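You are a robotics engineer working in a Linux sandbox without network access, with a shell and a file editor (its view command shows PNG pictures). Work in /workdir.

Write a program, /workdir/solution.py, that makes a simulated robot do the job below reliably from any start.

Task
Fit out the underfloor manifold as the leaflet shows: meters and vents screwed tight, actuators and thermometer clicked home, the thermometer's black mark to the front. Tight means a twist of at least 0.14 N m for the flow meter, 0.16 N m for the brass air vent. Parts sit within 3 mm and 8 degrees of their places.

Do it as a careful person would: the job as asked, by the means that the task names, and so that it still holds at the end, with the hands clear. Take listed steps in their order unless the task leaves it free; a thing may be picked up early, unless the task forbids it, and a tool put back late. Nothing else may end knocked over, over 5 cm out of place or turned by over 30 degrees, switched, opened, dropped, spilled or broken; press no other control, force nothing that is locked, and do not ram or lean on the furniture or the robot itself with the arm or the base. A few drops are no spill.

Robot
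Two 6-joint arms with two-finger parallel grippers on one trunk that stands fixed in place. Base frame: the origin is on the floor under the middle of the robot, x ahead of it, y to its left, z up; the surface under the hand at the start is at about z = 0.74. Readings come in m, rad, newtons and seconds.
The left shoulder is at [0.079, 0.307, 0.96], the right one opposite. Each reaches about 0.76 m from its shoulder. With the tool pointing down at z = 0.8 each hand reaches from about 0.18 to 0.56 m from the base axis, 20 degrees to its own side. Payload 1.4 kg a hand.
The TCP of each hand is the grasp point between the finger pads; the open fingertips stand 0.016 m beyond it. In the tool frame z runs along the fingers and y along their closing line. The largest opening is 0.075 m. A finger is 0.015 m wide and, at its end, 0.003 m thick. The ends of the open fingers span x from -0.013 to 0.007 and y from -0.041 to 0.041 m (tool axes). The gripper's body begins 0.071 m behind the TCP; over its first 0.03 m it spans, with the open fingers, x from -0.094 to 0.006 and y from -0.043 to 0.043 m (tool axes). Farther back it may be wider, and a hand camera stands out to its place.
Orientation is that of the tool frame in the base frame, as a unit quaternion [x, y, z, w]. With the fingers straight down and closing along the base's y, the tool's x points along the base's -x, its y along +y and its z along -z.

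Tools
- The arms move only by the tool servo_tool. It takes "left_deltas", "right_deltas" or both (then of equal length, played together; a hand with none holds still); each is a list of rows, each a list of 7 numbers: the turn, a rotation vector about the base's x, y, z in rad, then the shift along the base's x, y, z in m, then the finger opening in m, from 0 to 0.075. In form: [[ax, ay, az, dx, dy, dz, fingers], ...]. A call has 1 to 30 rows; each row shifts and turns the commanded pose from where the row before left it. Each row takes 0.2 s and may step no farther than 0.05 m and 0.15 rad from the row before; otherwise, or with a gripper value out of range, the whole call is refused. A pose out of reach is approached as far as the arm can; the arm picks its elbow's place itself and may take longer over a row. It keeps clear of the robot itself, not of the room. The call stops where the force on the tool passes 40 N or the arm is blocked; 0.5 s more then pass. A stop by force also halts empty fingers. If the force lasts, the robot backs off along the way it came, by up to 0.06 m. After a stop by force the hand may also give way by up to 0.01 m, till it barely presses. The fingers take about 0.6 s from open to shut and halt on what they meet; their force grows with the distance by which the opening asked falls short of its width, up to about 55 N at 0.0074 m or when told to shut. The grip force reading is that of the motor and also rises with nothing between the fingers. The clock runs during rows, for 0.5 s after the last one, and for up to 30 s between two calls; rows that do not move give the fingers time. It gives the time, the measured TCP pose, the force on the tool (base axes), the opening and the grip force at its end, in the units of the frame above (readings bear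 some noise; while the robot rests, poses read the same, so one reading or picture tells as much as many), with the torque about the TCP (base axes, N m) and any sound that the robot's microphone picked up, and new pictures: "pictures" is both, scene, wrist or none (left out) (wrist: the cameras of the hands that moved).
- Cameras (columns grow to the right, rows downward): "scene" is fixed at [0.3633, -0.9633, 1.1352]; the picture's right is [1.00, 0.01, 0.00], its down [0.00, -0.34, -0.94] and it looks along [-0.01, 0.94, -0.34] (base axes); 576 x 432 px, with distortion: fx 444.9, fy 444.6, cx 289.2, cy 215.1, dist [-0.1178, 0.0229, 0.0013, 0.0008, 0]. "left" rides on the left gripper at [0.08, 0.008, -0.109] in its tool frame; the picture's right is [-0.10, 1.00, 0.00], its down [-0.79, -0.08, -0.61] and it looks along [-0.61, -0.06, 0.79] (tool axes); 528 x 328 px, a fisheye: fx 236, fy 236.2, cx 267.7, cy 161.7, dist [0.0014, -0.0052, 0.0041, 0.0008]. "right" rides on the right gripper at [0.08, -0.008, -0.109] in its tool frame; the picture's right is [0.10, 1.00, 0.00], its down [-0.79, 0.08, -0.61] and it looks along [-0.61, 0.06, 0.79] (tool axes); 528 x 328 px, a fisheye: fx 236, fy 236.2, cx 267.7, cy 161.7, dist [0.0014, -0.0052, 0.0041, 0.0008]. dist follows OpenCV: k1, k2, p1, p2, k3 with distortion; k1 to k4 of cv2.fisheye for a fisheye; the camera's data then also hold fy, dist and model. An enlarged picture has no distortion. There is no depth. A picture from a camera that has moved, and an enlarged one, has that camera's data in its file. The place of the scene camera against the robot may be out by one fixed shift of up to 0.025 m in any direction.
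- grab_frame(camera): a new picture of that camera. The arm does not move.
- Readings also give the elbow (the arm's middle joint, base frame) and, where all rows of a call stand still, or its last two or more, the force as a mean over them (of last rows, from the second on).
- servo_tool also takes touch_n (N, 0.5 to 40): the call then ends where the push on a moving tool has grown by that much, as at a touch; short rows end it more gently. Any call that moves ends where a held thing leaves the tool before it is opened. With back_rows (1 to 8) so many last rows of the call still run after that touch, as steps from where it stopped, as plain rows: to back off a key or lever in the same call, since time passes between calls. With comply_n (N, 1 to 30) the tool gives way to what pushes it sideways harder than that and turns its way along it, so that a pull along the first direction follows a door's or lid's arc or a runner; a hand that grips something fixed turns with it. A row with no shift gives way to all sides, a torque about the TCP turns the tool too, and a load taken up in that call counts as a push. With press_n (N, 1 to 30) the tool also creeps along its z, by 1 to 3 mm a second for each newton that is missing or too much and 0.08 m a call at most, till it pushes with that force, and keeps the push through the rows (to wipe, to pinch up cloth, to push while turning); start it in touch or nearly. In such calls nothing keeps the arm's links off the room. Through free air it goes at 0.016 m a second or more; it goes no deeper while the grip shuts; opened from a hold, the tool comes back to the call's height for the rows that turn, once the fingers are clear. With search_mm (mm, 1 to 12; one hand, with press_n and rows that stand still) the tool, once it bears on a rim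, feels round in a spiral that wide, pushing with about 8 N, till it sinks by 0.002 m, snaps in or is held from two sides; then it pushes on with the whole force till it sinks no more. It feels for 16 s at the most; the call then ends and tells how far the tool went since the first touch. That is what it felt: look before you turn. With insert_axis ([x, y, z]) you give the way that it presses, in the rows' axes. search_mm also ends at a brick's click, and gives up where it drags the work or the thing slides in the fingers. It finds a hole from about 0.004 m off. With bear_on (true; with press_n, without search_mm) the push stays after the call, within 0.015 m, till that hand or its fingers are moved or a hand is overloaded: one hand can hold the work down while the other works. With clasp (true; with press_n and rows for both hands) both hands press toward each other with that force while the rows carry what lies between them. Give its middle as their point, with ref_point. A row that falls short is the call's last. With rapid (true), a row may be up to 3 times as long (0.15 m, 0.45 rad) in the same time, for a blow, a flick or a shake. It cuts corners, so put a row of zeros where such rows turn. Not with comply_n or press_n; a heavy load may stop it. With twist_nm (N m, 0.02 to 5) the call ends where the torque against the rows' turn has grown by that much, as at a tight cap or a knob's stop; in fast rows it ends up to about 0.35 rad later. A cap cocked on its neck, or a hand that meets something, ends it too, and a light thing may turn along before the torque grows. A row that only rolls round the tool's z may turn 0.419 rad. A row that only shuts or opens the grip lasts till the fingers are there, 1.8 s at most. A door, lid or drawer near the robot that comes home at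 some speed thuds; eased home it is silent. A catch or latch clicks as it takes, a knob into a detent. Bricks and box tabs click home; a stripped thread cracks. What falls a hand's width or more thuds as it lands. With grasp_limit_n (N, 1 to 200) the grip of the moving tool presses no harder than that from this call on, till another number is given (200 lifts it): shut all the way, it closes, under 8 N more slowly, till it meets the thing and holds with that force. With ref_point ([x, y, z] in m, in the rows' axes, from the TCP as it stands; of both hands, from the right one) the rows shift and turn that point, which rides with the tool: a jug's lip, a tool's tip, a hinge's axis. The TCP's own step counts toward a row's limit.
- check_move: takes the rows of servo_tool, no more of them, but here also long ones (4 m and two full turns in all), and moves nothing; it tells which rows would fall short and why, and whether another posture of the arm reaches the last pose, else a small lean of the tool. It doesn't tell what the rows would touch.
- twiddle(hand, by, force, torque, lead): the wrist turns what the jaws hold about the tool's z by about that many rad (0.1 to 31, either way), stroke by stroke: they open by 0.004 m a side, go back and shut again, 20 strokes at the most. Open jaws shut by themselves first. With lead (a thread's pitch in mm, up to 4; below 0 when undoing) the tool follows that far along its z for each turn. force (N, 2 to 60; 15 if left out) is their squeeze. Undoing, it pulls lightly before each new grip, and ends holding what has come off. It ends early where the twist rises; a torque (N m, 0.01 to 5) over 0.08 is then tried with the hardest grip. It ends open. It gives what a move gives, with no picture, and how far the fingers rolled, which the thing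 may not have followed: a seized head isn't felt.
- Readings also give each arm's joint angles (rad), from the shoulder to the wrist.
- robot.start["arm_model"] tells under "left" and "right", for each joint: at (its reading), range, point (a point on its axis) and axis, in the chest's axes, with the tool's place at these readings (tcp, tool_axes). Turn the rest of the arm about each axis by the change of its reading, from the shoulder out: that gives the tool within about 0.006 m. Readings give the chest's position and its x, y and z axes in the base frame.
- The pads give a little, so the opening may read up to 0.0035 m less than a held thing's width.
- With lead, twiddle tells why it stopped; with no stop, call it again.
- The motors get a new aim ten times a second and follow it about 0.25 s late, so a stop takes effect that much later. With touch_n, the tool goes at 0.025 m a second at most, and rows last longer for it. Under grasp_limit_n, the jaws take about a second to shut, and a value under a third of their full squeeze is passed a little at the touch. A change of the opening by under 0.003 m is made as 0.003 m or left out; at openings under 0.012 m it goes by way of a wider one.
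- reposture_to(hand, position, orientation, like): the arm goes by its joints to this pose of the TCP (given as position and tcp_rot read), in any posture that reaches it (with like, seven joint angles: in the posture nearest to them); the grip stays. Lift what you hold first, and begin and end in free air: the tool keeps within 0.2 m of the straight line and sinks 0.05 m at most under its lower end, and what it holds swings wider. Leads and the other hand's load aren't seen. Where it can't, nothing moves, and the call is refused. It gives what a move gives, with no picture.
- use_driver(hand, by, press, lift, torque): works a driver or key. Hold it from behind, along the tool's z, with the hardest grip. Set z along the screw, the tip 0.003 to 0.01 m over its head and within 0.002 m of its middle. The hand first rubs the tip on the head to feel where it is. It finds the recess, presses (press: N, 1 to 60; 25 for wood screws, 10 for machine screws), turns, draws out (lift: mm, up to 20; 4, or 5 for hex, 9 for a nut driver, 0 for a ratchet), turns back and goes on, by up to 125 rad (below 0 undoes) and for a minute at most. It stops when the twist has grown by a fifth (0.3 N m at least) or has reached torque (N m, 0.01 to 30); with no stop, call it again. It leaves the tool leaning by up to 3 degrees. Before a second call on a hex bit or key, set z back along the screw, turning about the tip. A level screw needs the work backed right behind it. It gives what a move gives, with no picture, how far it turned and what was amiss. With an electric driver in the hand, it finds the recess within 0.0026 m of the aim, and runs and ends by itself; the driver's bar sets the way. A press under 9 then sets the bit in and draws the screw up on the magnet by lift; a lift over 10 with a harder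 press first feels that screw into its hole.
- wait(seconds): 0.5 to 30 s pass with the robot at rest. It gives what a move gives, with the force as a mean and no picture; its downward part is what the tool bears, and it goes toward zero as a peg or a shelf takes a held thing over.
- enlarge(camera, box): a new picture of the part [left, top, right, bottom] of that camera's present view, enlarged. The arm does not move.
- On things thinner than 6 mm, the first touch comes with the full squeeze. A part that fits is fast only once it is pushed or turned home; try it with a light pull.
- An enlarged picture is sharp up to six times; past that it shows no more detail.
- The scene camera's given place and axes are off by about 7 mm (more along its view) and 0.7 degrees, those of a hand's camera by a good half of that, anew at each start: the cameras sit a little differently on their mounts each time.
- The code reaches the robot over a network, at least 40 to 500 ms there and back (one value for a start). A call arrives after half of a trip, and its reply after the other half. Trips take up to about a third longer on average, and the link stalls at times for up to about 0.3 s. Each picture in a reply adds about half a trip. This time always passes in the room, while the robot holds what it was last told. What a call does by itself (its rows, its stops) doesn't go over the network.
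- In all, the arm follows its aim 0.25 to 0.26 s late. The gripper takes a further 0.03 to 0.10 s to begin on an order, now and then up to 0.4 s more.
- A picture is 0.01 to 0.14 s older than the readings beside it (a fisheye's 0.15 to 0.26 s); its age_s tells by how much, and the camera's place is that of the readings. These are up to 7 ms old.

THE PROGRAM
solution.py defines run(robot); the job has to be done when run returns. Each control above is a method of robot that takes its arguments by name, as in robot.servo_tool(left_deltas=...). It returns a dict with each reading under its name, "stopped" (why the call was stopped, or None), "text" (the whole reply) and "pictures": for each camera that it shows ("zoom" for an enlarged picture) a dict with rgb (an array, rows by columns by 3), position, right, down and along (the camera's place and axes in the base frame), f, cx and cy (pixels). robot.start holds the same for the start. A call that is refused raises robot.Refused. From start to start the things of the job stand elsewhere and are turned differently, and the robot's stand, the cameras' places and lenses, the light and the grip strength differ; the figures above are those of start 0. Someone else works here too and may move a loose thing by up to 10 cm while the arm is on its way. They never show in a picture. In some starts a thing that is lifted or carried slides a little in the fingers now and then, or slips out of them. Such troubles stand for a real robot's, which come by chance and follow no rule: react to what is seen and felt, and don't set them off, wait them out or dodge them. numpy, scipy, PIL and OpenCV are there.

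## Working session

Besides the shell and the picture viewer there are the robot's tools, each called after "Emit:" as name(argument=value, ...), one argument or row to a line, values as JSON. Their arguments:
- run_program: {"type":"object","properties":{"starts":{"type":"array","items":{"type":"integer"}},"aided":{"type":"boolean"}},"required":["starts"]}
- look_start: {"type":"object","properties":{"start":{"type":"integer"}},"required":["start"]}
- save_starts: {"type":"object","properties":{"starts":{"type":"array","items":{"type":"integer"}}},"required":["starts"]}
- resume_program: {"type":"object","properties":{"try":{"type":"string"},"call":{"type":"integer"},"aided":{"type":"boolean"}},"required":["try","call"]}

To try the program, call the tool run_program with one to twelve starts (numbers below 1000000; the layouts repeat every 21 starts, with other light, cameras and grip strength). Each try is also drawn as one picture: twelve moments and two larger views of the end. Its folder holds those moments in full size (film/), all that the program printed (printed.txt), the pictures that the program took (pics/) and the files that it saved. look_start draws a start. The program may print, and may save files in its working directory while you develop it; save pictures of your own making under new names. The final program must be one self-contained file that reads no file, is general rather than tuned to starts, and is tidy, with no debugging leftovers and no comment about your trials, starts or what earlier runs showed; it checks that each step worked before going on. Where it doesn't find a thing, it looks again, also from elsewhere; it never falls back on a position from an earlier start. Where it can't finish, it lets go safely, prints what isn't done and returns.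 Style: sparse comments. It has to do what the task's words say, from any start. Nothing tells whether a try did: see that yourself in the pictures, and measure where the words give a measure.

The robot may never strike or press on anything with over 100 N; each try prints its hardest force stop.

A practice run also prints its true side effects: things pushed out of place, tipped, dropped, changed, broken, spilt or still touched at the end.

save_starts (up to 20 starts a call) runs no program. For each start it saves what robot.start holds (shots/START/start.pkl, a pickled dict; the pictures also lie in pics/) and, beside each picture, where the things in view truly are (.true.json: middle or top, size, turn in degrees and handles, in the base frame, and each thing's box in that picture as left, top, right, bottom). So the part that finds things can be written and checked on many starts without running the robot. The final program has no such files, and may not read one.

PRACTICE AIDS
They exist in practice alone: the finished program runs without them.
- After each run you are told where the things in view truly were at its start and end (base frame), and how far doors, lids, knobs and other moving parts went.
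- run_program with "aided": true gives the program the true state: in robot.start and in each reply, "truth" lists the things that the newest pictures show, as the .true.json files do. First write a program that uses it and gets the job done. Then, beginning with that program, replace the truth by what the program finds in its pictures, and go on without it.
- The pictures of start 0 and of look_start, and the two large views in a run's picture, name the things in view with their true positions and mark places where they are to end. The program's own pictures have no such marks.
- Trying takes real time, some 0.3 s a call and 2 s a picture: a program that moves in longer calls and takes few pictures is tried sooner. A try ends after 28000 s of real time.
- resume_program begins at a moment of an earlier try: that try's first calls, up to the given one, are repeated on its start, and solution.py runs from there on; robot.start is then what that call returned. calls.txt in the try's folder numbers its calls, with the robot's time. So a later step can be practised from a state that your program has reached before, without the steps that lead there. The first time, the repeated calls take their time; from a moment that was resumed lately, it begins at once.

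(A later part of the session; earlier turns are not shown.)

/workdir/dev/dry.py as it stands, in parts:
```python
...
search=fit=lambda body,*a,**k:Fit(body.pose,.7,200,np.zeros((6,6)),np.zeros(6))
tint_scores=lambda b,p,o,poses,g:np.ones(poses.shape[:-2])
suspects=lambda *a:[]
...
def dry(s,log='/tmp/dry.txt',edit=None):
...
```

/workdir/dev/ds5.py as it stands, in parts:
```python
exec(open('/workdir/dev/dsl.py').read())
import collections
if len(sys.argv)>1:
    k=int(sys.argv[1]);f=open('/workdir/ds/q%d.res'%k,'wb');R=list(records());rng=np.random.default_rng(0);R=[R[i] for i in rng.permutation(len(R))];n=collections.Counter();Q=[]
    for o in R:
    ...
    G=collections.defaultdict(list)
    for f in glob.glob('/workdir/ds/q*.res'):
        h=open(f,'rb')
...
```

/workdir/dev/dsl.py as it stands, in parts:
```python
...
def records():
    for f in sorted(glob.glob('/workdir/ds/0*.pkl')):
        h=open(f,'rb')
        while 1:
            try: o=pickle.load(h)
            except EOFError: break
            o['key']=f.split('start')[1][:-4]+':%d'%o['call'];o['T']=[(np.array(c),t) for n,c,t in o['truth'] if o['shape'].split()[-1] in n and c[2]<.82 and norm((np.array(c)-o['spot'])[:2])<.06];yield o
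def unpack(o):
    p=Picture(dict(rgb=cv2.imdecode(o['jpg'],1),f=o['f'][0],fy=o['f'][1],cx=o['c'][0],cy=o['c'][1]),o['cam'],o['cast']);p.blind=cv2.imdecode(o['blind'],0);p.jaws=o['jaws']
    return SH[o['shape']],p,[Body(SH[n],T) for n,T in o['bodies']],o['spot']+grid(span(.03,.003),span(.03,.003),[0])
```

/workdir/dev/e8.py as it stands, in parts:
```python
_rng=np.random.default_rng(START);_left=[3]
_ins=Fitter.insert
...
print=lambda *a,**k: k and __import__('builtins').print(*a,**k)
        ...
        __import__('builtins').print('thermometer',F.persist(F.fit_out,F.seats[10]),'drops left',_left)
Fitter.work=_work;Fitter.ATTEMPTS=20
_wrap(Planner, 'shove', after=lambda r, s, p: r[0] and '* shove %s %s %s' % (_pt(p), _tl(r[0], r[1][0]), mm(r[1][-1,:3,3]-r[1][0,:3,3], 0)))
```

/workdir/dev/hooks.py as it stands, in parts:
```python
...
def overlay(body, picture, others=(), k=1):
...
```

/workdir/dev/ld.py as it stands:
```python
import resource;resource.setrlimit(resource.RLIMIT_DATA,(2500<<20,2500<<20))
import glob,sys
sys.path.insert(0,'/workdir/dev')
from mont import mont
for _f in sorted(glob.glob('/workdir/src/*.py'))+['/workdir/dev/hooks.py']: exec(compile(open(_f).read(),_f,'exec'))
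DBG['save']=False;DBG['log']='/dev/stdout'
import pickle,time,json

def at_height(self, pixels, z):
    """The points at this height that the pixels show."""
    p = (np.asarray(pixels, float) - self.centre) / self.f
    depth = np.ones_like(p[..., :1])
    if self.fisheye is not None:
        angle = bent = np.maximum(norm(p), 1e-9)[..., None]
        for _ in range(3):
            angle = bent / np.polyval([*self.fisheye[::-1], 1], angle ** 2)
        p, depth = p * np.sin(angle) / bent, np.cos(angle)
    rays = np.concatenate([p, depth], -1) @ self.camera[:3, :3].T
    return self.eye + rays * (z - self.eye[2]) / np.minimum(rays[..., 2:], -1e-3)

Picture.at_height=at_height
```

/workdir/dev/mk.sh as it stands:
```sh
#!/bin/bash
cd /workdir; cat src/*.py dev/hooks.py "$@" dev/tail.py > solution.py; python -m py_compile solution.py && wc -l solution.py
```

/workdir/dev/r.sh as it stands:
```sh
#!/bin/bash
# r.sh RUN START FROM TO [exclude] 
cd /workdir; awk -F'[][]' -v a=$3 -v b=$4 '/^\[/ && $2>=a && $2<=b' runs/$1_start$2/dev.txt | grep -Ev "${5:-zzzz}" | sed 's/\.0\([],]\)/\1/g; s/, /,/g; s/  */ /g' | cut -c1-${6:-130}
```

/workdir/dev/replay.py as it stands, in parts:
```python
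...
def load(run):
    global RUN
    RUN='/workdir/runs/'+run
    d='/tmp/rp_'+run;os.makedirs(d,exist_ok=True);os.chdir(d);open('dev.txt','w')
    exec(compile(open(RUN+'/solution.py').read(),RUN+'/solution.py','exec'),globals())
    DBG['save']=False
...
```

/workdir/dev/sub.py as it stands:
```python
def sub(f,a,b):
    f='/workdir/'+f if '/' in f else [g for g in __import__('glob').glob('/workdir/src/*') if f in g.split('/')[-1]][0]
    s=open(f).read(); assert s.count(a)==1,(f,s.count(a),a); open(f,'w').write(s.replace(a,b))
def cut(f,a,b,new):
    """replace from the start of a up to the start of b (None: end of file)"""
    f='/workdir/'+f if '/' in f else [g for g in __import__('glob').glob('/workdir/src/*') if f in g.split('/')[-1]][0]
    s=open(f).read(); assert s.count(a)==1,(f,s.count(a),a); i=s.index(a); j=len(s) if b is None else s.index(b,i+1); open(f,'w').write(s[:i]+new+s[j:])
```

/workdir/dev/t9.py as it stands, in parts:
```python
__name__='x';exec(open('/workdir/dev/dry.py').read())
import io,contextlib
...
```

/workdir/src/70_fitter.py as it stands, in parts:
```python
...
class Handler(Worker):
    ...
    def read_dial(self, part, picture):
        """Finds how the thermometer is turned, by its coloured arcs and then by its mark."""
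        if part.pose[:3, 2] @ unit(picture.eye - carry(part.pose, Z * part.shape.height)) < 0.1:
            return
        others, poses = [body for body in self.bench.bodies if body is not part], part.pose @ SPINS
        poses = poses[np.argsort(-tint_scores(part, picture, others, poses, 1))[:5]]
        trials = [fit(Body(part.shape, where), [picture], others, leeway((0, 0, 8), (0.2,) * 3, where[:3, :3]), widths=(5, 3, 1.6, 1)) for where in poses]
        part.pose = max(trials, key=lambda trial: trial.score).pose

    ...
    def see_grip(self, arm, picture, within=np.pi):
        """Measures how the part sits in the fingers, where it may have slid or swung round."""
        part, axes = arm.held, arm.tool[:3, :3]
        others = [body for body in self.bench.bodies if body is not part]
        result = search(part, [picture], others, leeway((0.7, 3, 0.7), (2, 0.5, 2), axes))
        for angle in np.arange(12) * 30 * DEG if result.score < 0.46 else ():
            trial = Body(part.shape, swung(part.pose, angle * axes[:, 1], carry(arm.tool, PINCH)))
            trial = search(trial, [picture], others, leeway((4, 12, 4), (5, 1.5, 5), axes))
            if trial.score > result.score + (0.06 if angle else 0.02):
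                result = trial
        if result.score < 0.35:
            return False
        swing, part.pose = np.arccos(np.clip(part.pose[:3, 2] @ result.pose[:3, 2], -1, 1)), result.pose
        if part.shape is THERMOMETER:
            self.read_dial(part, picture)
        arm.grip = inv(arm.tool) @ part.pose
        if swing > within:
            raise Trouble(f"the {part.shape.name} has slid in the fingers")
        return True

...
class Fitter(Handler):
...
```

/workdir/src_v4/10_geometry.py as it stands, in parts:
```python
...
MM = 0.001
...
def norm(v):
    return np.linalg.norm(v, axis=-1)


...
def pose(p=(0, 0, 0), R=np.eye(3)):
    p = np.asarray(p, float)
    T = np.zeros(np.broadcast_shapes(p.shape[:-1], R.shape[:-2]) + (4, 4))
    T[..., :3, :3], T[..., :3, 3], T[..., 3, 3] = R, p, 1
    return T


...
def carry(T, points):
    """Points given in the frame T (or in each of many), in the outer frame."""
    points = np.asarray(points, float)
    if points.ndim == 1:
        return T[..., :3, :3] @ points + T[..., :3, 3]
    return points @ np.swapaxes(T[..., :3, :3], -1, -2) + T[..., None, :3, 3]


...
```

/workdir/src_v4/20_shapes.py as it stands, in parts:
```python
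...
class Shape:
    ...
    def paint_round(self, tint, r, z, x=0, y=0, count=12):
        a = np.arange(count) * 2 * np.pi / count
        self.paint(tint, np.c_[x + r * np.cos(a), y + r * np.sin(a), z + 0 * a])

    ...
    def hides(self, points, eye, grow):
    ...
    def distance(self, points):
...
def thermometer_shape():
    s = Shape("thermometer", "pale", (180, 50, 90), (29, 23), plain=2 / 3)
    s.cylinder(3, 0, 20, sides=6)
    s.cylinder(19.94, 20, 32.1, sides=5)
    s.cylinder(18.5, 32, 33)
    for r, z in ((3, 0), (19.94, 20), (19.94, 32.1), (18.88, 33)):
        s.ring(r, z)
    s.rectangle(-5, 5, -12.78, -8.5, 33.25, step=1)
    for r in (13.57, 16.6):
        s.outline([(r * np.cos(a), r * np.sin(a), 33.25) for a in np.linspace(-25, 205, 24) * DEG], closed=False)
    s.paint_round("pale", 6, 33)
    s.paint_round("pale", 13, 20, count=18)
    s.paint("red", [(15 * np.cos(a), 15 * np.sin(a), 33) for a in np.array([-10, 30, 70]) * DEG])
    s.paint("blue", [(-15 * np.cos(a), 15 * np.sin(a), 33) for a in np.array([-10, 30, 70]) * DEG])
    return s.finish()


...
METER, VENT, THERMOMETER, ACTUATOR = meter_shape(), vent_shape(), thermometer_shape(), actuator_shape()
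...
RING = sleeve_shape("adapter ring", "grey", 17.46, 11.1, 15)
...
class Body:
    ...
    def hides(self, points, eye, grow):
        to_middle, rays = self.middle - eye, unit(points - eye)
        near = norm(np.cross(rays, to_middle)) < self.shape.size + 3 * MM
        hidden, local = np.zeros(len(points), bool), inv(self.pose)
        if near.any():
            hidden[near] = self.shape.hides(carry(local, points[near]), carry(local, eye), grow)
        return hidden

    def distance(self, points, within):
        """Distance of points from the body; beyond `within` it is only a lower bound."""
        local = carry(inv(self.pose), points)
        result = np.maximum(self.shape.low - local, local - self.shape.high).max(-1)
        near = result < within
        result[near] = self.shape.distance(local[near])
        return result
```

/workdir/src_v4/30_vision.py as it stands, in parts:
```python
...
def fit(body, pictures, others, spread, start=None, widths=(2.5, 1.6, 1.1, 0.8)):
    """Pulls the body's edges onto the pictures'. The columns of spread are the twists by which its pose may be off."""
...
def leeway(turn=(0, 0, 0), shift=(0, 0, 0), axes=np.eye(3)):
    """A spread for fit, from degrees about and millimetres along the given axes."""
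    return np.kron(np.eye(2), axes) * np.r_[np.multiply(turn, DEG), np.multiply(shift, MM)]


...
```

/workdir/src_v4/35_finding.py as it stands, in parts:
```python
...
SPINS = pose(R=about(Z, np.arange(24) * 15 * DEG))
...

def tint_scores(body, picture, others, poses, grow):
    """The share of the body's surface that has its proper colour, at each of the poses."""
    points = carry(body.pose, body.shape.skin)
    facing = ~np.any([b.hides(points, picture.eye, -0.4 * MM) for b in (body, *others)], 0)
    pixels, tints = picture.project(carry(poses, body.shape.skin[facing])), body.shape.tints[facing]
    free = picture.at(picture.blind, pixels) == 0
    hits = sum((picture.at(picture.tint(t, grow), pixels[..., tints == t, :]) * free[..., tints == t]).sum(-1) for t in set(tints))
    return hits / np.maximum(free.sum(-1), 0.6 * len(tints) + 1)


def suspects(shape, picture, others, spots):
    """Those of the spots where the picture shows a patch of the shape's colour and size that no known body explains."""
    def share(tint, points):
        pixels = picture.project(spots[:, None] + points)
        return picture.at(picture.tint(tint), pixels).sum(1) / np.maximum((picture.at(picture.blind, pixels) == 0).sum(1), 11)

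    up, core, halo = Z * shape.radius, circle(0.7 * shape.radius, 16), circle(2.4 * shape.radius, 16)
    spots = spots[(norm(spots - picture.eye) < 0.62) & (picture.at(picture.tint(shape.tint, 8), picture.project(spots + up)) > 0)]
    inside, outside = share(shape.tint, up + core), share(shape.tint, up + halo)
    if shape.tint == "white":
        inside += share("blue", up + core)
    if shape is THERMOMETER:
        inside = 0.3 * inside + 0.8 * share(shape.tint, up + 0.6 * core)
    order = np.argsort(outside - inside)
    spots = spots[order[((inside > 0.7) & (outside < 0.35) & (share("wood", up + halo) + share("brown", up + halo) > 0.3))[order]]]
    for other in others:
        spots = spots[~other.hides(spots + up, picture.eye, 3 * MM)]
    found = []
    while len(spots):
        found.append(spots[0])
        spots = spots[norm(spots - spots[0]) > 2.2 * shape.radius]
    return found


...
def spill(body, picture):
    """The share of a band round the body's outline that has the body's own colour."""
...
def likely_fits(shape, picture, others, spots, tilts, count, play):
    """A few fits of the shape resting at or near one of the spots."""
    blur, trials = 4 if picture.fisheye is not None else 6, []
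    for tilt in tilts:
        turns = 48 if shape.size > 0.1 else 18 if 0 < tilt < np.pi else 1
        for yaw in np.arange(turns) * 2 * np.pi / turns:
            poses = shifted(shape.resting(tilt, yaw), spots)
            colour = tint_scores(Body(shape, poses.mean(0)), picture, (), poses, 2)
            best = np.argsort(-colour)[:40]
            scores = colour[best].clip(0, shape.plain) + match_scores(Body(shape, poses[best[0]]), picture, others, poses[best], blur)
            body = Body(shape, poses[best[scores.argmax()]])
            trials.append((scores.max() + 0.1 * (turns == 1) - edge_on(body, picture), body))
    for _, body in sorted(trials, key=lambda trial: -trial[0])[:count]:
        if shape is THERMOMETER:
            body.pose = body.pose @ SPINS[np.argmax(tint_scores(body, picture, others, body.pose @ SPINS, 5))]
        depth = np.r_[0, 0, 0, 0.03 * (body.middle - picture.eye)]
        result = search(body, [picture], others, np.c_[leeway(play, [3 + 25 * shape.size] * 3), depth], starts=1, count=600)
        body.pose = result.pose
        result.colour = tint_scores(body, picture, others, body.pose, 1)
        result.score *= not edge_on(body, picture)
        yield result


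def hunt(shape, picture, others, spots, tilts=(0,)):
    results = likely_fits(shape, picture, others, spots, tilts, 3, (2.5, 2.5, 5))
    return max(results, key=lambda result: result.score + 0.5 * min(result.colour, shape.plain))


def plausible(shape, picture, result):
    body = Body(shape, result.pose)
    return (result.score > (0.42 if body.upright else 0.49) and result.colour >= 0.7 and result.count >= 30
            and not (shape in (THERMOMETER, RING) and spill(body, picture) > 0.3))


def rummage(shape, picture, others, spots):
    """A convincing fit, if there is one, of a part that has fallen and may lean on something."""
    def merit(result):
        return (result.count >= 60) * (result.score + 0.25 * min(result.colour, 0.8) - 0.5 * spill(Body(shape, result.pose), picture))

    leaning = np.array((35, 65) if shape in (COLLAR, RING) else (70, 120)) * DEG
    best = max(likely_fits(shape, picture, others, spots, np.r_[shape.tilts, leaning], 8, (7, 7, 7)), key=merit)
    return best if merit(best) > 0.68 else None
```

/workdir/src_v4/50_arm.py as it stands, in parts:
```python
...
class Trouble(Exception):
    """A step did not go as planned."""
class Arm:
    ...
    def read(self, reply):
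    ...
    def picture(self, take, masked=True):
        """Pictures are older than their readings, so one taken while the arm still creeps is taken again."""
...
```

```bash
cd /workdir && dev/r.sh 025 5 188 230 'send|feel|fit#[0-9]+ (manifold|lock|adap|actu|rack|finger)' | head -24;  dev/r.sh 025 11 268 272 'send|feel'; dev/r.sh 025 16 463 467 'send|feel'; dev/r.sh 025 0 490 502 'send|feel'; cat dev/dsl.py | cut -c1-300; ls dev | tr '\n' ' '; ls runs/025_start5/pics | sed -n '1,6p'
```

```text
[189] fit#71 thermometer s=0.53 n=104 u=1 d=[-3.3,-0.3,1.3] [-0.4,0.4,-0]
[190] fit#72 thermometer s=0.54 n=132 u=1 d=[-0.8,-0.5,0.8] [-0.8,0.8,-0.5]
[192] fit#74 thermometer s=0.54 n=90 u=0 d=[0.2,0.6,0.1] [-0.5,0.6,0.4]
[193] fit#75 thermometer s=0.48 n=150 u=1 d=[-0.1,0,0.6] [-0.9,0.9,-0.2]
[193] * TROUBLE the thermometer is not where it was
[199] hunt#77 thermometer s=0.18 c=0.67 n=280 at [352,490,745] tilt 46
[200] hunt#78 thermometer s=0.11 c=1.00 n=149 at [408,686,761] tilt 90
[201] hunt#79 thermometer s=0.10 c=1.00 n=148 at [345,669,758] tilt 90
[205] hunt#81 locking collar s=0.73 c=1.00 n=97 at [297,110,739] tilt 0
[206] hunt#82 thermometer s=0.42 c=0.56 n=145 at [398,94,774] tilt 90
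[207] hunt#83 thermometer s=0.56 c=1.00 n=27 at [440,98,790] tilt 179
[208] hunt#84 thermometer s=0.25 c=0.67 n=290 at [352,482,744] tilt 53
[209] hunt#85 thermometer s=0.19 c=0.67 n=281 at [475,678,760] tilt 91
[210] hunt#86 thermometer s=0.14 c=1.00 n=151 at [293,635,758] tilt 90
[211] hunt#87 thermometer s=0.45 c=0.67 n=176 at [374,38,775] tilt 91
[215] hunt#89 thermometer s=0.17 c=0.67 n=279 at [346,496,745] tilt 48
[216] hunt#90 thermometer s=0.17 c=1.00 n=134 at [313,668,773] tilt 179
[217] hunt#91 thermometer s=0.11 c=1.00 n=144 at [495,684,759] tilt 91
[218] hunt#92 thermometer s=0.08 c=1.00 n=147 at [423,666,773] tilt 180
[219] hunt#93 thermometer s=0.13 c=1.00 n=161 at [420,692,760] tilt 91
[224] hunt#95 actuator s=0.62 c=0.85 n=196 at [590,-260,741] tilt 1
[225] hunt#96 adapter ring s=0.17 c=0.69 n=82 at [752,-181,741] tilt 0
[226] hunt#97 thermometer s=0.26 c=0.88 n=146 at [718,-159,760] tilt 89
[227] hunt#98 thermometer s=0.39 c=0.00 n=32 at [608,-255,743] tilt 50
[269] fit#109 manifold s=0.53 n=74 u=0 d=[-0.4,0.4,-1.3] [0.1,0.2,-0]
[269] fit#110 locking collar s=0.63 n=52 u=0 d=[0.4,-1.3,-0.6] [-0.1,0.1,-0]
[269] fit#111 thermometer s=0.49 n=96 u=0 d=[1.8,-1,0.1] [-0,0.5,-0]
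[270] hunt#112 thermometer s=0.13 c=1.00 n=139 at [376,667,774] tilt 180
[271] fit#113 thermometer s=0.50 n=150 u=2 d=[1.1,-0.8,1.3] [0,1.9,-0.4]
[271] * TROUBLE the thermometer is not where it was
[465] fit#184 manifold s=0.59 n=60 u=1 d=[-2.3,-1,-0.1] [-0.1,0.3,-0.1]
[465] fit#185 thermometer s=0.50 n=93 u=0 d=[0.4,-1.2,-0.4] [-0,0.5,-0.9]
[466] fit#186 thermometer s=0.47 n=152 u=2 d=[0.1,-1.1,0.3] [-0,2.1,-0.8]
[466] * TROUBLE the thermometer is not where it was
[491] fit#315 manifold s=0.66 n=272 u=1 d=[-0.4,0.6,-1.4] [0.1,0,-0]
[492] hunt#316 thermometer s=0.20 c=0.69 n=216 at [367,445,738] tilt 48
[493] hunt#317 thermometer s=0.31 c=0.67 n=121 at [455,135,775] tilt 91
[494] hunt#318 thermometer s=0.37 c=0.67 n=58 at [361,160,790] tilt 180
[495] hunt#319 thermometer s=0.48 c=0.50 n=74 at [339,45,778] tilt 90
[495] stock - + thermometer(L117 az-166)@[340,41,783]
[498] fit#320 manifold s=0.74 n=310 u=2 d=[-0.2,-3.2,0.6] [-0.2,-0.2,-0.1]
[498] fit#321 thermometer s=0.30 n=80 u=6 d=[15.6,0.9,-0] [0,0.1,-0.6]
[499] hunt#322 thermometer s=0.17 c=0.53 n=186 at [380,145,762] tilt 49
[500] hunt#323 thermometer s=0.34 c=0.73 n=155 at [315,-26,777] tilt 91
[501] fit#324 thermometer s=0.28 n=97 u=15 d=[22.5,8.5,-0.1] [0.1,-0.4,-1.2]
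[501] * TROUBLE the thermometer is not where it was
exec(open('/workdir/dev/ld.py').read())
SH={s.name:s for s in [*NEEDED,MANIFOLD,RACK]};DBG['log']='/dev/null'
def records():
    for f in sorted(glob.glob('/workdir/ds/0*.pkl')):
        h=open(f,'rb')
        while 1:
            try: o=pickle.load(h)
            except EOFError: break
            o['key']=f.split('start')[1][:-4]+':%d'%o['call'];o['T']=[(np.array(c),t) for n,c,t in o['truth'] if o['shape'].split()[-1] in n and c[2]<.82 and norm((np.array(c)-o['spot'])[:2])<.06];yield o
def unpack(o):
    p=Picture(dict(rgb=cv2.imdecode(o['jpg'],1),f=o['f'][0],fy=o['f'][1],cx=o['c'][0],cy=o['c'][1]),o['cam'],o['cast']);p.blind=cv2.imdecode(o['blind'],0);p.jaws=o['jaws']
    return SH[o['shape']],p,[Body(SH[n],T) for n,T in o['bodies']],o['spot']+grid(span(.03,.003),span(.03,.003),[0])
base0.py batch.py bun.py cal_dump.py cases.py chk.sh dd.sh dr.py dry.py dry2.py ds.py ds2.py ds3.py ds4.py ds5.py dsl.py dump.py e1.py e2.py e3.py e4.py e5.py e6.py e7.py e8.py ekf.py fits.sh frames.py gs.py hooks.py ht.py ins.py kin0.py lag.py ld.py mk.sh mont.py off.py r.sh replay.py st.py sub.py t.py t10.py t2.py t3.py t9.py tail.py tq.py trace.py trk.py v.sh w.sh x0.py 000_left.json
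000_left.png
000_right.json
000_right.png
000_scene.json
000_scene.png
```

```bash
cd /workdir && cut -c1-330 dev/hooks.py; cut -c1-330 dev/tail.py; cat dev/mont.py
```

```text
# ================================================================ DEV HOOKS
import pickle as _pickle, os as _os, time as _time, traceback as _tb
np.set_printoptions(precision=4, suppress=True, linewidth=200)
_N = [0]
DBG = dict(dir='dbg', calls=0, save=True)
def dlog(*a):
    with open(DBG.get('log', 'dev.txt'), 'a') as f: print('[%d]' % DBG['calls'], *a, file=f)
def mm(v, n=1): return np.round(np.asarray(v) * 1e3, n).tolist()
def dg(v, n=1): return np.round(np.asarray(v) / DEG, n).tolist()
def overlay(body, picture, others=(), k=1):
    im = np.ascontiguousarray(picture.rgb).copy()
    im[picture.blind > 0] = im[picture.blind > 0] * 0.8 + np.array([0, 0, 50])
    im = cv2.resize(im, None, fx=k, fy=k, interpolation=cv2.INTER_CUBIC)
    pts, _, _ = seen_edges(body, picture, others)
    t = edge_terms(body, picture, others, picture.soft)
    if t:
        w = (t[2] * np.exp(-0.5 * t[1] ** 2)).max(1)
        for u, wi in zip(picture.project(pts), w):
            cv2.circle(im, tuple(np.round((u * k + (k - 1) / 2) * 16).astype(int)), 16, (0, 255, 0) if wi > .3 else (255, 0, 255), -1, cv2.LINE_AA, 4)
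    return im
_search = search
def search(body, pictures, others, spread, **k):
    r = _search(body, pictures, others, spread, **k)
    if DBG['save'] and 'count' not in k:
        _N[0] += 1
        _os.makedirs(DBG['dir'], exist_ok=True)
        d = twist_between(body.pose, r.pose)
        dlog('   fit#%d %s s=%.2f n=%d u=%.0f d=%s %s' % (_N[0], body.shape.name, r.score, r.count, r.surprise, mm(d[3:]), dg(d[:3])))
        im = overlay(Body(body.shape, r.pose), pictures[-1], [o for o in others if o is not body])
        cv2.imwrite('%s/%04d.jpg' % (DBG['dir'], _N[0]), im[..., ::-1], [cv2.IMWRITE_JPEG_QUALITY, 88])
    return r
_hunt = hunt
def hunt(shape, picture, others, *a):
    r = _hunt(shape, picture, others, *a)
    if DBG['save']:
        _N[0] += 1; _os.makedirs(DBG['dir'], exist_ok=True)
        dlog('   hunt#%d %s s=%.2f c=%.2f n=%d at %s tilt %.0f' % (_N[0], shape.name, r.score, r.colour, r.count, mm(r.pose[:3, 3], 0), np.degrees(np.arccos(r.pose[2, 2].clip(-1, 1)))))
        cv2.imwrite('%s/%04d.jpg' % (DBG['dir'], _N[0]), overlay(Body(shape, r.pose), picture, others)[..., ::-1], [cv2.IMWRITE_JPEG_QUALITY, 88])
    return r
_KNOWN = ('time_s', 'left_', 'right_', 'chest', 'left joints', 'right joints', 'stops so far', 'stopped')
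class _Rec:
    def __init__(s, robot):
        s.seen = {}; s._r = robot; s.start = robot.start; s.Refused = robot.Refused
        s._f = open('log.pkl', 'wb'); s._put('start', {}, robot.start)
    def _put(s, name, k, r):
        for t in r.get('truth') or []: s.seen[t['name'], tuple(t['centre'])] = t
        r = dict(r); r['pictures'] = {c: dict(p, rgb=cv2.imencode('.png', p['rgb'], [cv2.IMWRITE_PNG_COMPRESSION, 1])[1]) for c, p in r.get('pictures', {}).items()}
        _pickle.dump((name, k, r), s._f); s._f.flush()
    def note(s, tag, d): _pickle.dump(('note', tag, dict(d, pictures={})), s._f); s._f.flush()
    def __getattr__(s, name):
        def call(**k):
            r = getattr(s._r, name)(**k); DBG['calls'] += 1; s._put(name, k, r); s.last = r
            if name not in ('enlarge', 'grab_frame'):
                extra = [l for l in r['text'].split('\n') if l and not l.startswith(_KNOWN)]
                if extra or r.get('stopped'): dlog('   !', name, 'stopped=%s' % r.get('stopped'), extra)
            return r
        return call
def readlog(path):
    f = open(path, 'rb')
    while True:
        try: name, k, r = _pickle.load(f)
        except Exception: return
        for p in r['pictures'].values(): p['rgb'] = cv2.imdecode(p['rgb'], 1)
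        yield name, k, r
_run = run
def run(robot):
    t = _time.time()
    try: _run(_Rec(robot))
    except Exception: dlog(_tb.format_exc()); print("CRASH", _tb.format_exc()[-80:])
    import resource; dlog('real time %.0f cpu %.0f mem %d' % (_time.time() - t, _time.process_time(), resource.getrusage(0).ru_maxrss // 1024))
import sys,glob
from PIL import Image, ImageDraw
def mont(files,out,cols=3,scale=1.0):
    ims=[Image.open(f) if isinstance(f,str) else Image.fromarray(f) for f in files]
    ims=[i.convert('RGB').resize((int(i.width*scale),int(i.height*scale)),Image.LANCZOS) for i in ims]
    rows=[ims[i:i+cols] for i in range(0,len(ims),cols)]
    W=Image.new('RGB',(max(sum(i.width for i in r) for r in rows),sum(max(i.height for i in r) for r in rows)))
    y=0;k=0
    for r in rows:
        x=0
        for i in r:
            W.paste(i,(x,y))
            if isinstance(files[k],str): ImageDraw.Draw(W).text((x+2,y+2),files[k].split('/')[-1],fill=(255,255,0))
            x+=i.width;k+=1
        y+=max(i.height for i in r)
    W.save(out)
if __name__=='__main__':
    mont(sys.argv[3:],'/workdir/pics/m.png',int(sys.argv[1]),float(sys.argv[2]))
```

```bash
cd /workdir && d=runs/025_start5/dbg; python dev/mont.py 4 0.8 $d/0071.jpg $d/0075.jpg $d/0077.jpg $d/0084.jpg $d/0089.jpg runs/025_start11/dbg/0113.jpg runs/025_start0/dbg/0316.jpg runs/025_start16/dbg/0186.jpg; python -c "
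from PIL import Image;print(Image.open('/workdir/pics/m.png').size)"; grep -n -A22 "def tint" src/30_vision.py | head -50; grep -n -B1 -A16 "^TINTS" src/*.py
```

```text
(1688, 844)
37:    def tints(self):
38-        light, yellow, red = cv2.split(self.channels)
39-        a, b = red / (light + 30), (yellow - red / 2) / (light + 30)
40-        neutral, warm = (a + b < 0.14) & (a + b > -0.3), (a + b > 0.16) & (a < 0.36) & (b < 0.32)
41-        return {"white": neutral & (light > 90), "pale": neutral & (light > 62), "grey": neutral & (light < 135),
42-                "blue": a + b < -0.3, "red": (a > 0.5) & (b < 0.22), "brass": (b > 0.2) & (b > 1.6 * a) | (b > 0.32),
43-                "brown": warm & (light < 85) & (a > 0.17), "pine": warm & (light > 70) & (a + b > 0.37), "wood": warm & (light > 62) & (a > 0.04)}
44-
45:    def tint(self, name, grow=0):
46-        if (name, grow) not in self.cache:
47-            mask = (self.tints[name] & (self.blind == 0)).astype(np.uint8)
48-            self.cache[name, grow] = cv2.dilate(mask, np.ones((2 * grow + 1,) * 2, np.uint8))
49-        return self.cache[name, grow]
50-
51-    def project(self, points):
52-        p = (points - self.eye) @ self.camera[:3, :3]
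53-        if self.fisheye is None:
54-            return p[..., :2] / np.maximum(p[..., 2:], 1e-4) * self.f + self.centre
55-        r = np.maximum(norm(p[..., :2]), 1e-12)
56-        angle = np.arctan2(r, p[..., 2])
57-        bent = angle * np.polyval([*self.fisheye[::-1], 1], angle ** 2)
58-        return p[..., :2] * (bent / r)[..., None] * self.f + self.centre
59-
60-    def at(self, image, pixels):
61-        p = np.clip(np.rint(pixels), 0, self.size - 1).astype(int)
62-        return image[p[..., 1], p[..., 0]]
63-
64-    def mask_hand(self, tool, gap, margin):
65-        self.jaws = inv(tool), gap / 2 + MM
66-        finger = np.vstack([*FINGER_OUTLINE, (-70, 3, -36), (-100, 3, -44), (-60, 30, -62), (4, 28, -58), (4, 26, -46)])
67-        finger = finger * MM + (0, gap / 2, 0)
```

View /workdir/pics/m.png

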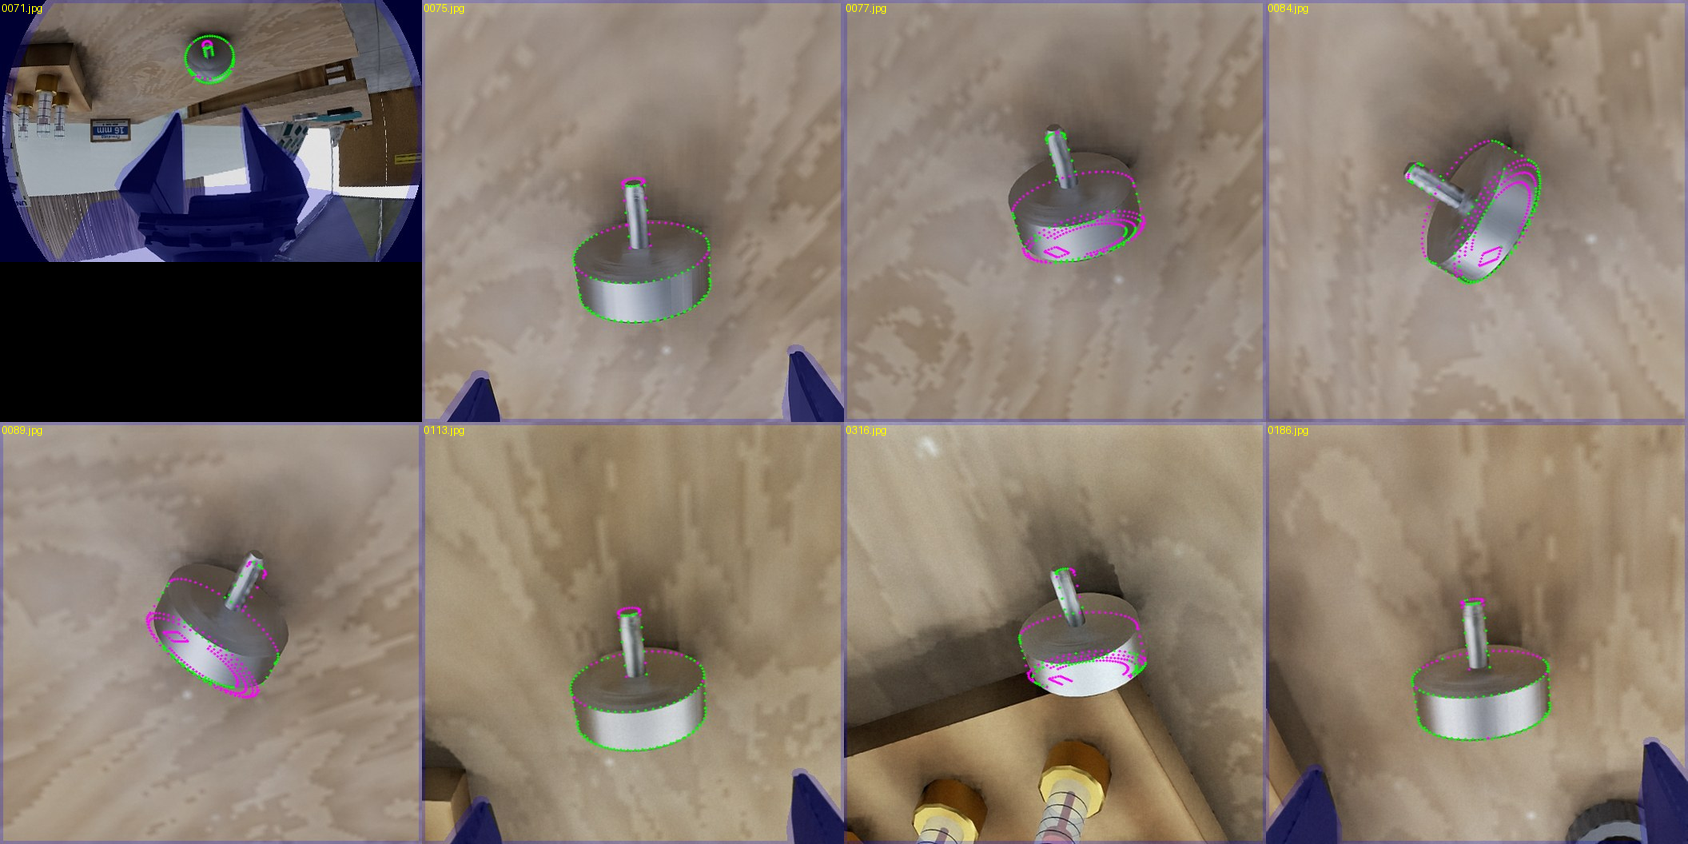

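```bash
cd /workdir && cut -c1-420 dev/ds.py; cut -c1-300 dev/replay.py; cat dev/ld.py | cut -c1-200; sed -n 163,229p src/30_vision.py
```

```text
exec(open('/workdir/dev/replay.py').read())
run_=sys.argv[1];load(run_);_id=Worker.identify;_z=Arm.zoom;_c=Arm.call;LAST={};out=open('/workdir/ds/%s.pkl'%run_,'wb')
def call(a,name,**k):
    r=_c(a,name,**k)
    if name=='enlarge': LAST['r']=r
    return r
def zoom(a,*x,**k): LAST['p']=_z(a,*x,**k);return LAST['p']
def ident(s,arm,shape,spot,present):
    b=s.bench;bodies=[(p.shape.name,p.pose) for p in b.bodies if p is not b.stand and not(p in b.loose and p.shape is shape and p not in present)];n=len(present)
    _id(s,arm,shape,spot,present);p=LAST['p']
    pickle.dump(dict(call=DBG['calls'],shape=shape.name,spot=spot,bodies=bodies,ok=len(present)>n,jpg=cv2.imencode('.jpg',p.rgb,[1,93])[1],f=p.f,c=p.centre,cam=p.camera,cast=p.cast,jaws=p.jaws,
        blind=cv2.imencode('.png',p.blind)[1],truth=[(t['name'],t['centre'],t.get('tilt')) for t in LAST['r'].get('truth',[])]),out);out.flush()
Arm.call=call;Arm.zoom=zoom;Worker.identify=ident
try: go(10**6)
except StopIteration: pass
"""replay(run) -> namespace of that run's solution, and a function go(until) that replays its log."""
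import resource;resource.setrlimit(resource.RLIMIT_DATA,(2500<<20,2500<<20))
import os,sys,pickle,time
sys.path.insert(0,'/workdir/dev')
from mont import mont
class Halt(BaseException): pass
def load(run):
    global RUN
    RUN='/workdir/runs/'+run
    d='/tmp/rp_'+run;os.makedirs(d,exist_ok=True);os.chdir(d);open('dev.txt','w')
    exec(compile(open(RUN+'/solution.py').read(),RUN+'/solution.py','exec'),globals())
    DBG['save']=False
class Rep:
    class Refused(Exception): pass
    def __init__(s,until):
        s.log=readlog(RUN+'/log.pkl');s.start=next(s.log)[2];s.until=until
    def __getattr__(s,name):
        def call(**k):
            if DBG['calls']>=s.until: raise Halt
            n,kk,r=next(s.log);DBG['calls']+=1
            assert n==name,(DBG['calls'],n,name)
            return r
        return call
def go(until):
    global F,R,FRAMES
    R=Rep(until);F=Fitter(R)
    try: F.work()
    except Halt as h:
        FRAMES={};tb=h.__traceback__
        while tb: FRAMES[tb.tb_frame.f_code.co_name]=tb.tb_frame.f_locals;tb=tb.tb_next
    return F
import resource;resource.setrlimit(resource.RLIMIT_DATA,(2500<<20,2500<<20))
import glob,sys
sys.path.insert(0,'/workdir/dev')
from mont import mont
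for _f in sorted(glob.glob('/workdir/src/*.py'))+['/workdir/dev/hooks.py']: exec(compile(open(_f).read(),_f,'exec'))
DBG['save']=False;DBG['log']='/dev/stdout'
import pickle,time,json

def at_height(self, pixels, z):
    """The points at this height that the pixels show."""
    p = (np.asarray(pixels, float) - self.centre) / self.f
    depth = np.ones_like(p[..., :1])
    if self.fisheye is not None:
        angle = bent = np.maximum(norm(p), 1e-9)[..., None]
        for _ in range(3):
            angle = bent / np.polyval([*self.fisheye[::-1], 1], angle ** 2)
        p, depth = p * np.sin(angle) / bent, np.cos(angle)
    rays = np.concatenate([p, depth], -1) @ self.camera[:3, :3].T
    return self.eye + rays * (z - self.eye[2]) / np.minimum(rays[..., 2:], -1e-3)

Picture.at_height=at_height
def edge_terms(body, picture, others, width):
    points, steps, stripes = seen_edges(body, picture, others)
    if len(points) < 3:
        return None
    pixels = picture.project(points)
    slopes = np.stack([picture.project(points + 1e-5 * axis) - pixels for axis in (X, Y, Z)], 2) / 1e-5
    along = (slopes @ steps[..., None])[..., 0]
    normals = unit(along)[:, ::-1] * (1, -1)
    gradient = (normals[:, None] @ slopes)[:, 0]
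    places, weights = picture.edge_offsets(pixels, normals, stripes, 2.5 * width)
    jacobian = np.c_[np.cross(points - body.pose[:3, 3], gradient), gradient]
    return jacobian / width, places / width, weights, np.minimum(1, norm(along) / 3)


def fit(body, pictures, others, spread, start=None, widths=(2.5, 1.6, 1.1, 0.8)):
    """Pulls the body's edges onto the pictures'. The columns of spread are the twists by which its pose may be off."""
    trial = Body(body.shape, body.pose if start is None else start)
    others = [o for o in others if o is not body]
    prior = np.linalg.inv(spread @ spread.T + 1e-10 * np.eye(6))
    for width in widths:
        terms = [t for t in (edge_terms(trial, p, others, width * p.soft) for p in pictures) if t]
        if not terms:
            return Fit(trial.pose)
        J, places, strengths, shares = (np.concatenate(t) for t in zip(*terms))
        off, step, each = twist_between(body.pose, trial.pose), np.zeros(6), np.arange(len(J))
        for _ in range(8):
            misses = places - (J @ step)[:, None]
            weights = strengths * np.exp(-0.5 * misses ** 2)
            best = weights.argmax(1)
            weights = weights[each, best] * shares
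            information, pull = (J.T * weights) @ J, (J.T * weights) @ misses[each, best]
            change = np.linalg.solve(TRUST * information + prior, TRUST * pull - prior @ (off + step))
            step += change
        trial.pose = nudged(trial.pose, step)
    return Fit(trial.pose, weights.sum() / shares.sum(), int(shares.sum()), TRUST * information,
               TRUST * (pull - information @ change), (off + step) @ prior @ (off + step))


def search(body, pictures, others, spread, starts=3, count=1500):
    """Like fit, where the pose may be off by many pixels: samples poses, coarse to fine, and fits the best few."""
    picture, random = pictures[0], np.random.default_rng(0)
    points = seen_edges(body, picture, others)[0]
    if len(points) < 10:
        return Fit(body.pose)
    moves = (picture.project(carry(nudged(body.pose, 0.01 * spread.T), points)) - picture.project(points)) / 0.01
    ways, sizes, _ = np.linalg.svd(moves.reshape(len(moves), -1) / np.sqrt(len(points)), full_matrices=False)
    ways, sizes = ways.T @ spread.T, sizes + 1e-6
    samples = random.normal(0, 1.3, (2 * count, len(sizes)))
    blurs = [b for b in (9, 6, 4, 2.5) if np.prod(np.maximum(1, 3.5 * sizes / b)) > count / 4]
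    for blur in blurs + [2.5, 1.5]:
        scores = match_scores(body, picture, others, nudged(body.pose, samples @ ways), blur)
        order, best = np.argsort(0.002 * norm(samples) ** 2 - scores)[:400], []
        while len(order) and len(best) < 20:
            best.append(samples[order[0]])
            order = order[norm((samples[order] - best[-1]) * sizes) > 1.5 * blur]
        samples = np.repeat(best, count // len(best), 0)
        samples = np.r_[best, samples + random.normal(0, np.minimum(0.6, 0.6 * blur / sizes), samples.shape)]
    trials = [fit(body, pictures, others, spread, nudged(body.pose, z @ ways)) for z in [0 * sizes] + best[:starts]]
    return max(trials, key=lambda trial: trial.score - 0.002 * trial.surprise)


def leeway(turn=(0, 0, 0), shift=(0, 0, 0), axes=np.eye(3)):
    """A spread for fit, from degrees about and millimetres along the given axes."""
    return np.kron(np.eye(2), axes) * np.r_[np.multiply(turn, DEG), np.multiply(shift, MM)]


RIGID = leeway()
```

```bash
cd /workdir && sed -i 's/go(10\*\*6)/go(int(sys.argv[2]))/' dev/ds.py && printf "025_start0 510\n025_start5 380\n025_start11 460\n025_start16 600\n025_start3 520\n" | xargs -P2 -L1 python dev/ds.py 2>&1 | tail -5; ls -la ds/025*
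```

```text
-rw-r--r-- 1 agent agent 16844483 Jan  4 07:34 ds/025_start0.pkl
-rw-r--r-- 1 agent agent 10833206 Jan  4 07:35 ds/025_start11.pkl
-rw-r--r-- 1 agent agent  9972987 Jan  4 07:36 ds/025_start16.pkl
-rw-r--r-- 1 agent agent  2891886 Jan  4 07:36 ds/025_start3.pkl
-rw-r--r-- 1 agent agent  9003140 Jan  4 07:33 ds/025_start5.pkl
```

```bash
cd /workdir && cat > dev/ds6.py <<'E'
exec(open('/workdir/dev/dsl.py').read())
import collections
if len(sys.argv)>1:
    k=int(sys.argv[1]);f=open('/workdir/ds/q%d.res'%k,'wb');R=[o for o in records() if o['shape']=='thermometer'];rng=np.random.default_rng(0);R=[R[i] for i in rng.permutation(len(R))];n=collections.Counter();Q=[]
    for o in R:
        o['T']=[t for t in o['T'] if norm((t[0]-o['spot'])[:2])<.035]
        g=o['g']=(o['key'].split(':')[0],*np.round(o['T'][0][0]*(100,100,1000)).astype(int).tolist()) if o['T'] else ();n[g]+=1
        if n[g]<=(200 if not o['T'] else 12): Q.append(o)
    for o in Q[k::2]:
        sh,p,ot,sp=unpack(o);r=rummage(sh,p,ot,sp);h=hunt(sh,p,ot,sp,sh.tilts);ok=plausible(sh,p,h);b=r or h
        if bool(o['T'])!=bool(r or ok): cv2.imwrite('/tmp/%s_%s.jpg'%('miss' if o['T'] else 'false',o['key'].replace(':','_')),overlay(Body(sh,b.pose),p,ot)[...,::-1])
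        pickle.dump((o['key'],o['g'],o['ok'],ok,bool(r),round(np.degrees(np.arccos(b.pose[2,2]))),round(float(b.score),2),round(float(b.colour),2)),f);f.flush()
else:
    G=collections.defaultdict(list)
    for f in glob.glob('/workdir/ds/q*.res'):
        h=open(f,'rb')
        while 1:
            try: r=pickle.load(h);G[r[1]].append(r)
            except Exception: break
    for g,v in sorted(G.items(),key=lambda x:x[0][3:]):
        c=[sum(bool(x[i]) for x in v) for i in(2,3,4)]+[sum(x[3] or x[4] for x in v)]
        if not g or c[3]<len(v) or g[3]==760: print(g,len(v),'old,hunt,rummage,any',[int(x) for x in c],[x[5:] for x in v if bool(g)!=bool(x[3] or x[4])][:6])
E
cat > /tmp/e.py <<'E'
exec(open('/workdir/dev/sub.py').read())
sub('20_','''    s.paint_round("pale", 13, 20, count=18)
''','''    for r, z in ((3, 6), (13, 20), (20, 22), (20, 30)):
        s.paint_round("steel", r, z, count=18)
''')
sub('20_','for r, z in ((3, 0), (19.94, 20)','for r, z in ((2.7, 0.5), (19.94, 20)')
sub('30_','''        return {"white": neutral & (light > 90), "pale": neutral & (light > 62), "grey"''','''        pale = neutral & (light > 62)
        return {"white": neutral & (light > 90), "pale": pale, "steel": pale, "grey"''')
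cut('35_','def tint_scores(','    pixels, tints = ','''def tint_scores(body, picture, others, poses, grow, steel=True):
    """The share of the body's surface that has its proper colour, at each of the poses. Steel mirrors the table unless it faces up."""
    points = carry(body.pose, body.shape.skin)
    facing = ~np.any([b.hides(points, picture.eye, -0.4 * MM) for b in (body, *others)], 0)
    if "steel" in body.shape.tints:
        facing &= (body.shape.tints != "steel") | steel & (body.distance(points + 2 * MM * Z, 1) > 1.3 * MM)
''')
sub('35_','def suspects(','''def dial_turns(body, picture, others, grow):
    """The thermometer's poses about its axis, first those that best match the coloured arcs."""
    poses = body.pose @ SPINS
    return poses[np.argsort(-tint_scores(body, picture, others, poses, grow, steel=False))]


def suspects(''')
sub('35_','body.pose = body.pose @ SPINS[np.argmax(tint_scores(body, picture, others, body.pose @ SPINS, 5))]','body.pose = dial_turns(body, picture, others, 5)[0]')
cut('70_','        others, poses = [body for body in self.bench.bodies if body is not part], part.pose @ SPINS','        part.pose = max(trials','''        others = [body for body in self.bench.bodies if body is not part]
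        trials = [fit(Body(part.shape, where), [picture], others, leeway((0, 0, 8), (0.2,) * 3, where[:3, :3]), widths=(5, 3, 1.6, 1))
                  for where in dial_turns(part, picture, others, 1)[:5]]
''')
sub('dev/dry.py','lambda b,p,o,poses,g:','lambda b,p,o,poses,g,**k:')
E
python /tmp/e.py; grep -n -A8 "def distance" src/20_shapes.py | tail -9; rm -f /tmp/miss_* /tmp/false_*; for k in 0 1; do timeout 570 python dev/ds6.py $k & done; wait; python dev/ds6.py
```

```text
105-        return best
--
332:    def distance(self, points, within):
333-        """Distance of points from the body; beyond `within` it is only a lower bound."""
334-        local = carry(inv(self.pose), points)
335-        result = np.maximum(self.shape.low - local, local - self.shape.high).max(-1)
336-        near = result < within
337-        result[near] = self.shape.distance(local[near])
338-        return result
() 200 old,hunt,rummage,any [0, 4, 3, 4] [(93, 0.53, 0.94), (91, 0.54, 1.0), (90, 0.51, 0.8), (50, 0.56, 0.78)]
('2', 36, 55, 752) 2 old,hunt,rummage,any [1, 1, 1, 1] [(90, 0.25, 0.76)]
('5', 35, 50, 760) 9 old,hunt,rummage,any [0, 9, 9, 9] []
('0', 37, 45, 760) 9 old,hunt,rummage,any [0, 7, 6, 7] [(90, 0.22, 0.63), (52, 0.26, 0.57)]
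('11', 34, 55, 760) 6 old,hunt,rummage,any [0, 5, 5, 5] [(89, 0.15, 0.71)]
('6', 50, 33, 760) 12 old,hunt,rummage,any [1, 11, 11, 11] [(50, 0.11, 0.63)]
('6', 41, 36, 760) 6 old,hunt,rummage,any [1, 6, 6, 6] []
('16', 32, 62, 760) 3 old,hunt,rummage,any [0, 2, 2, 2] [(91, 0.27, 0.58)]
('8', 59, 42, 779) 1 old,hunt,rummage,any [1, 0, 0, 0] [(179, 0.4, 0.88)]
('10', 56, 30, 782) 4 old,hunt,rummage,any [1, 3, 3, 3] [(179, 0.15, 0.65)]
```

```bash
cd /workdir && python dev/mont.py 5 0.6 /tmp/false_*.jpg /tmp/miss_8_*.jpg
```

```text
(no output)
```

View /workdir/pics/m.png

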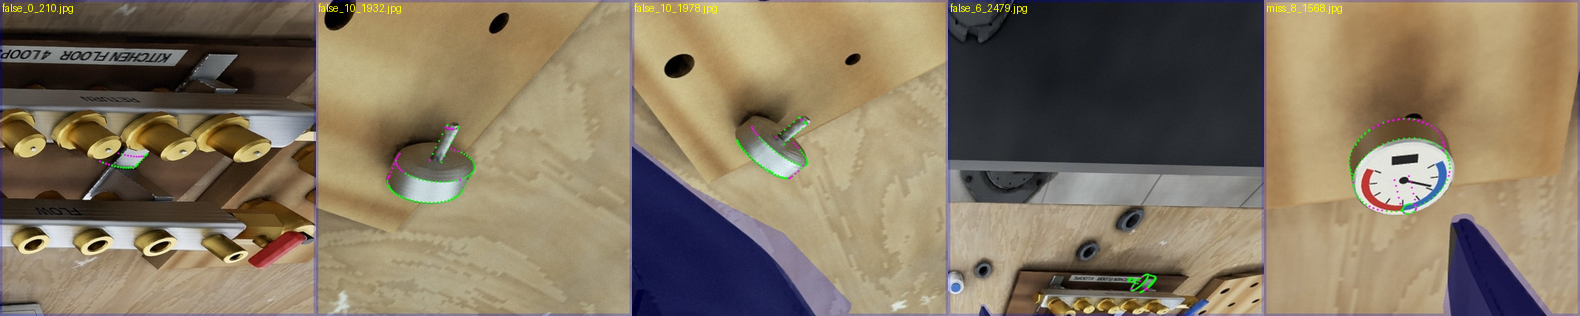

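```bash
cd /workdir && cat > /tmp/e.py <<'E'
exec(open('/workdir/dev/sub.py').read())
cut('35_','    return (result.score > (0.42 if body.upright','\n\n\ndef rummage','''    return (result.score > (0.42 if body.upright else 0.49) and result.count >= (70 if shape is THERMOMETER else 30)
            and result.colour >= 0.7 and not (shape in (THERMOMETER, RING) and spill(body, picture) > 0.3))''')
E
python /tmp/e.py; cat >> dev/e8.py <<'E'
_sp=Fitter.spare;_nf=[0]
def _sp2(s,shape):
    if _nf[0]>=2: raise Trouble('given up')
    try: r=_sp(s,shape);_nf[0]=0;return r
    except Trouble: _nf[0]+=1;s.look_again=(lambda:None) if _nf[0]>=2 else s.look_again;raise
Fitter.spare=_sp2
E
sed -i 's/_left=\[3\]/_left=[2]/; s/ATTEMPTS=20/ATTEMPTS=14/' dev/e8.py; dev/mk.sh dev/trace.py dev/e8.py
```

```text
2477 solution.py
```

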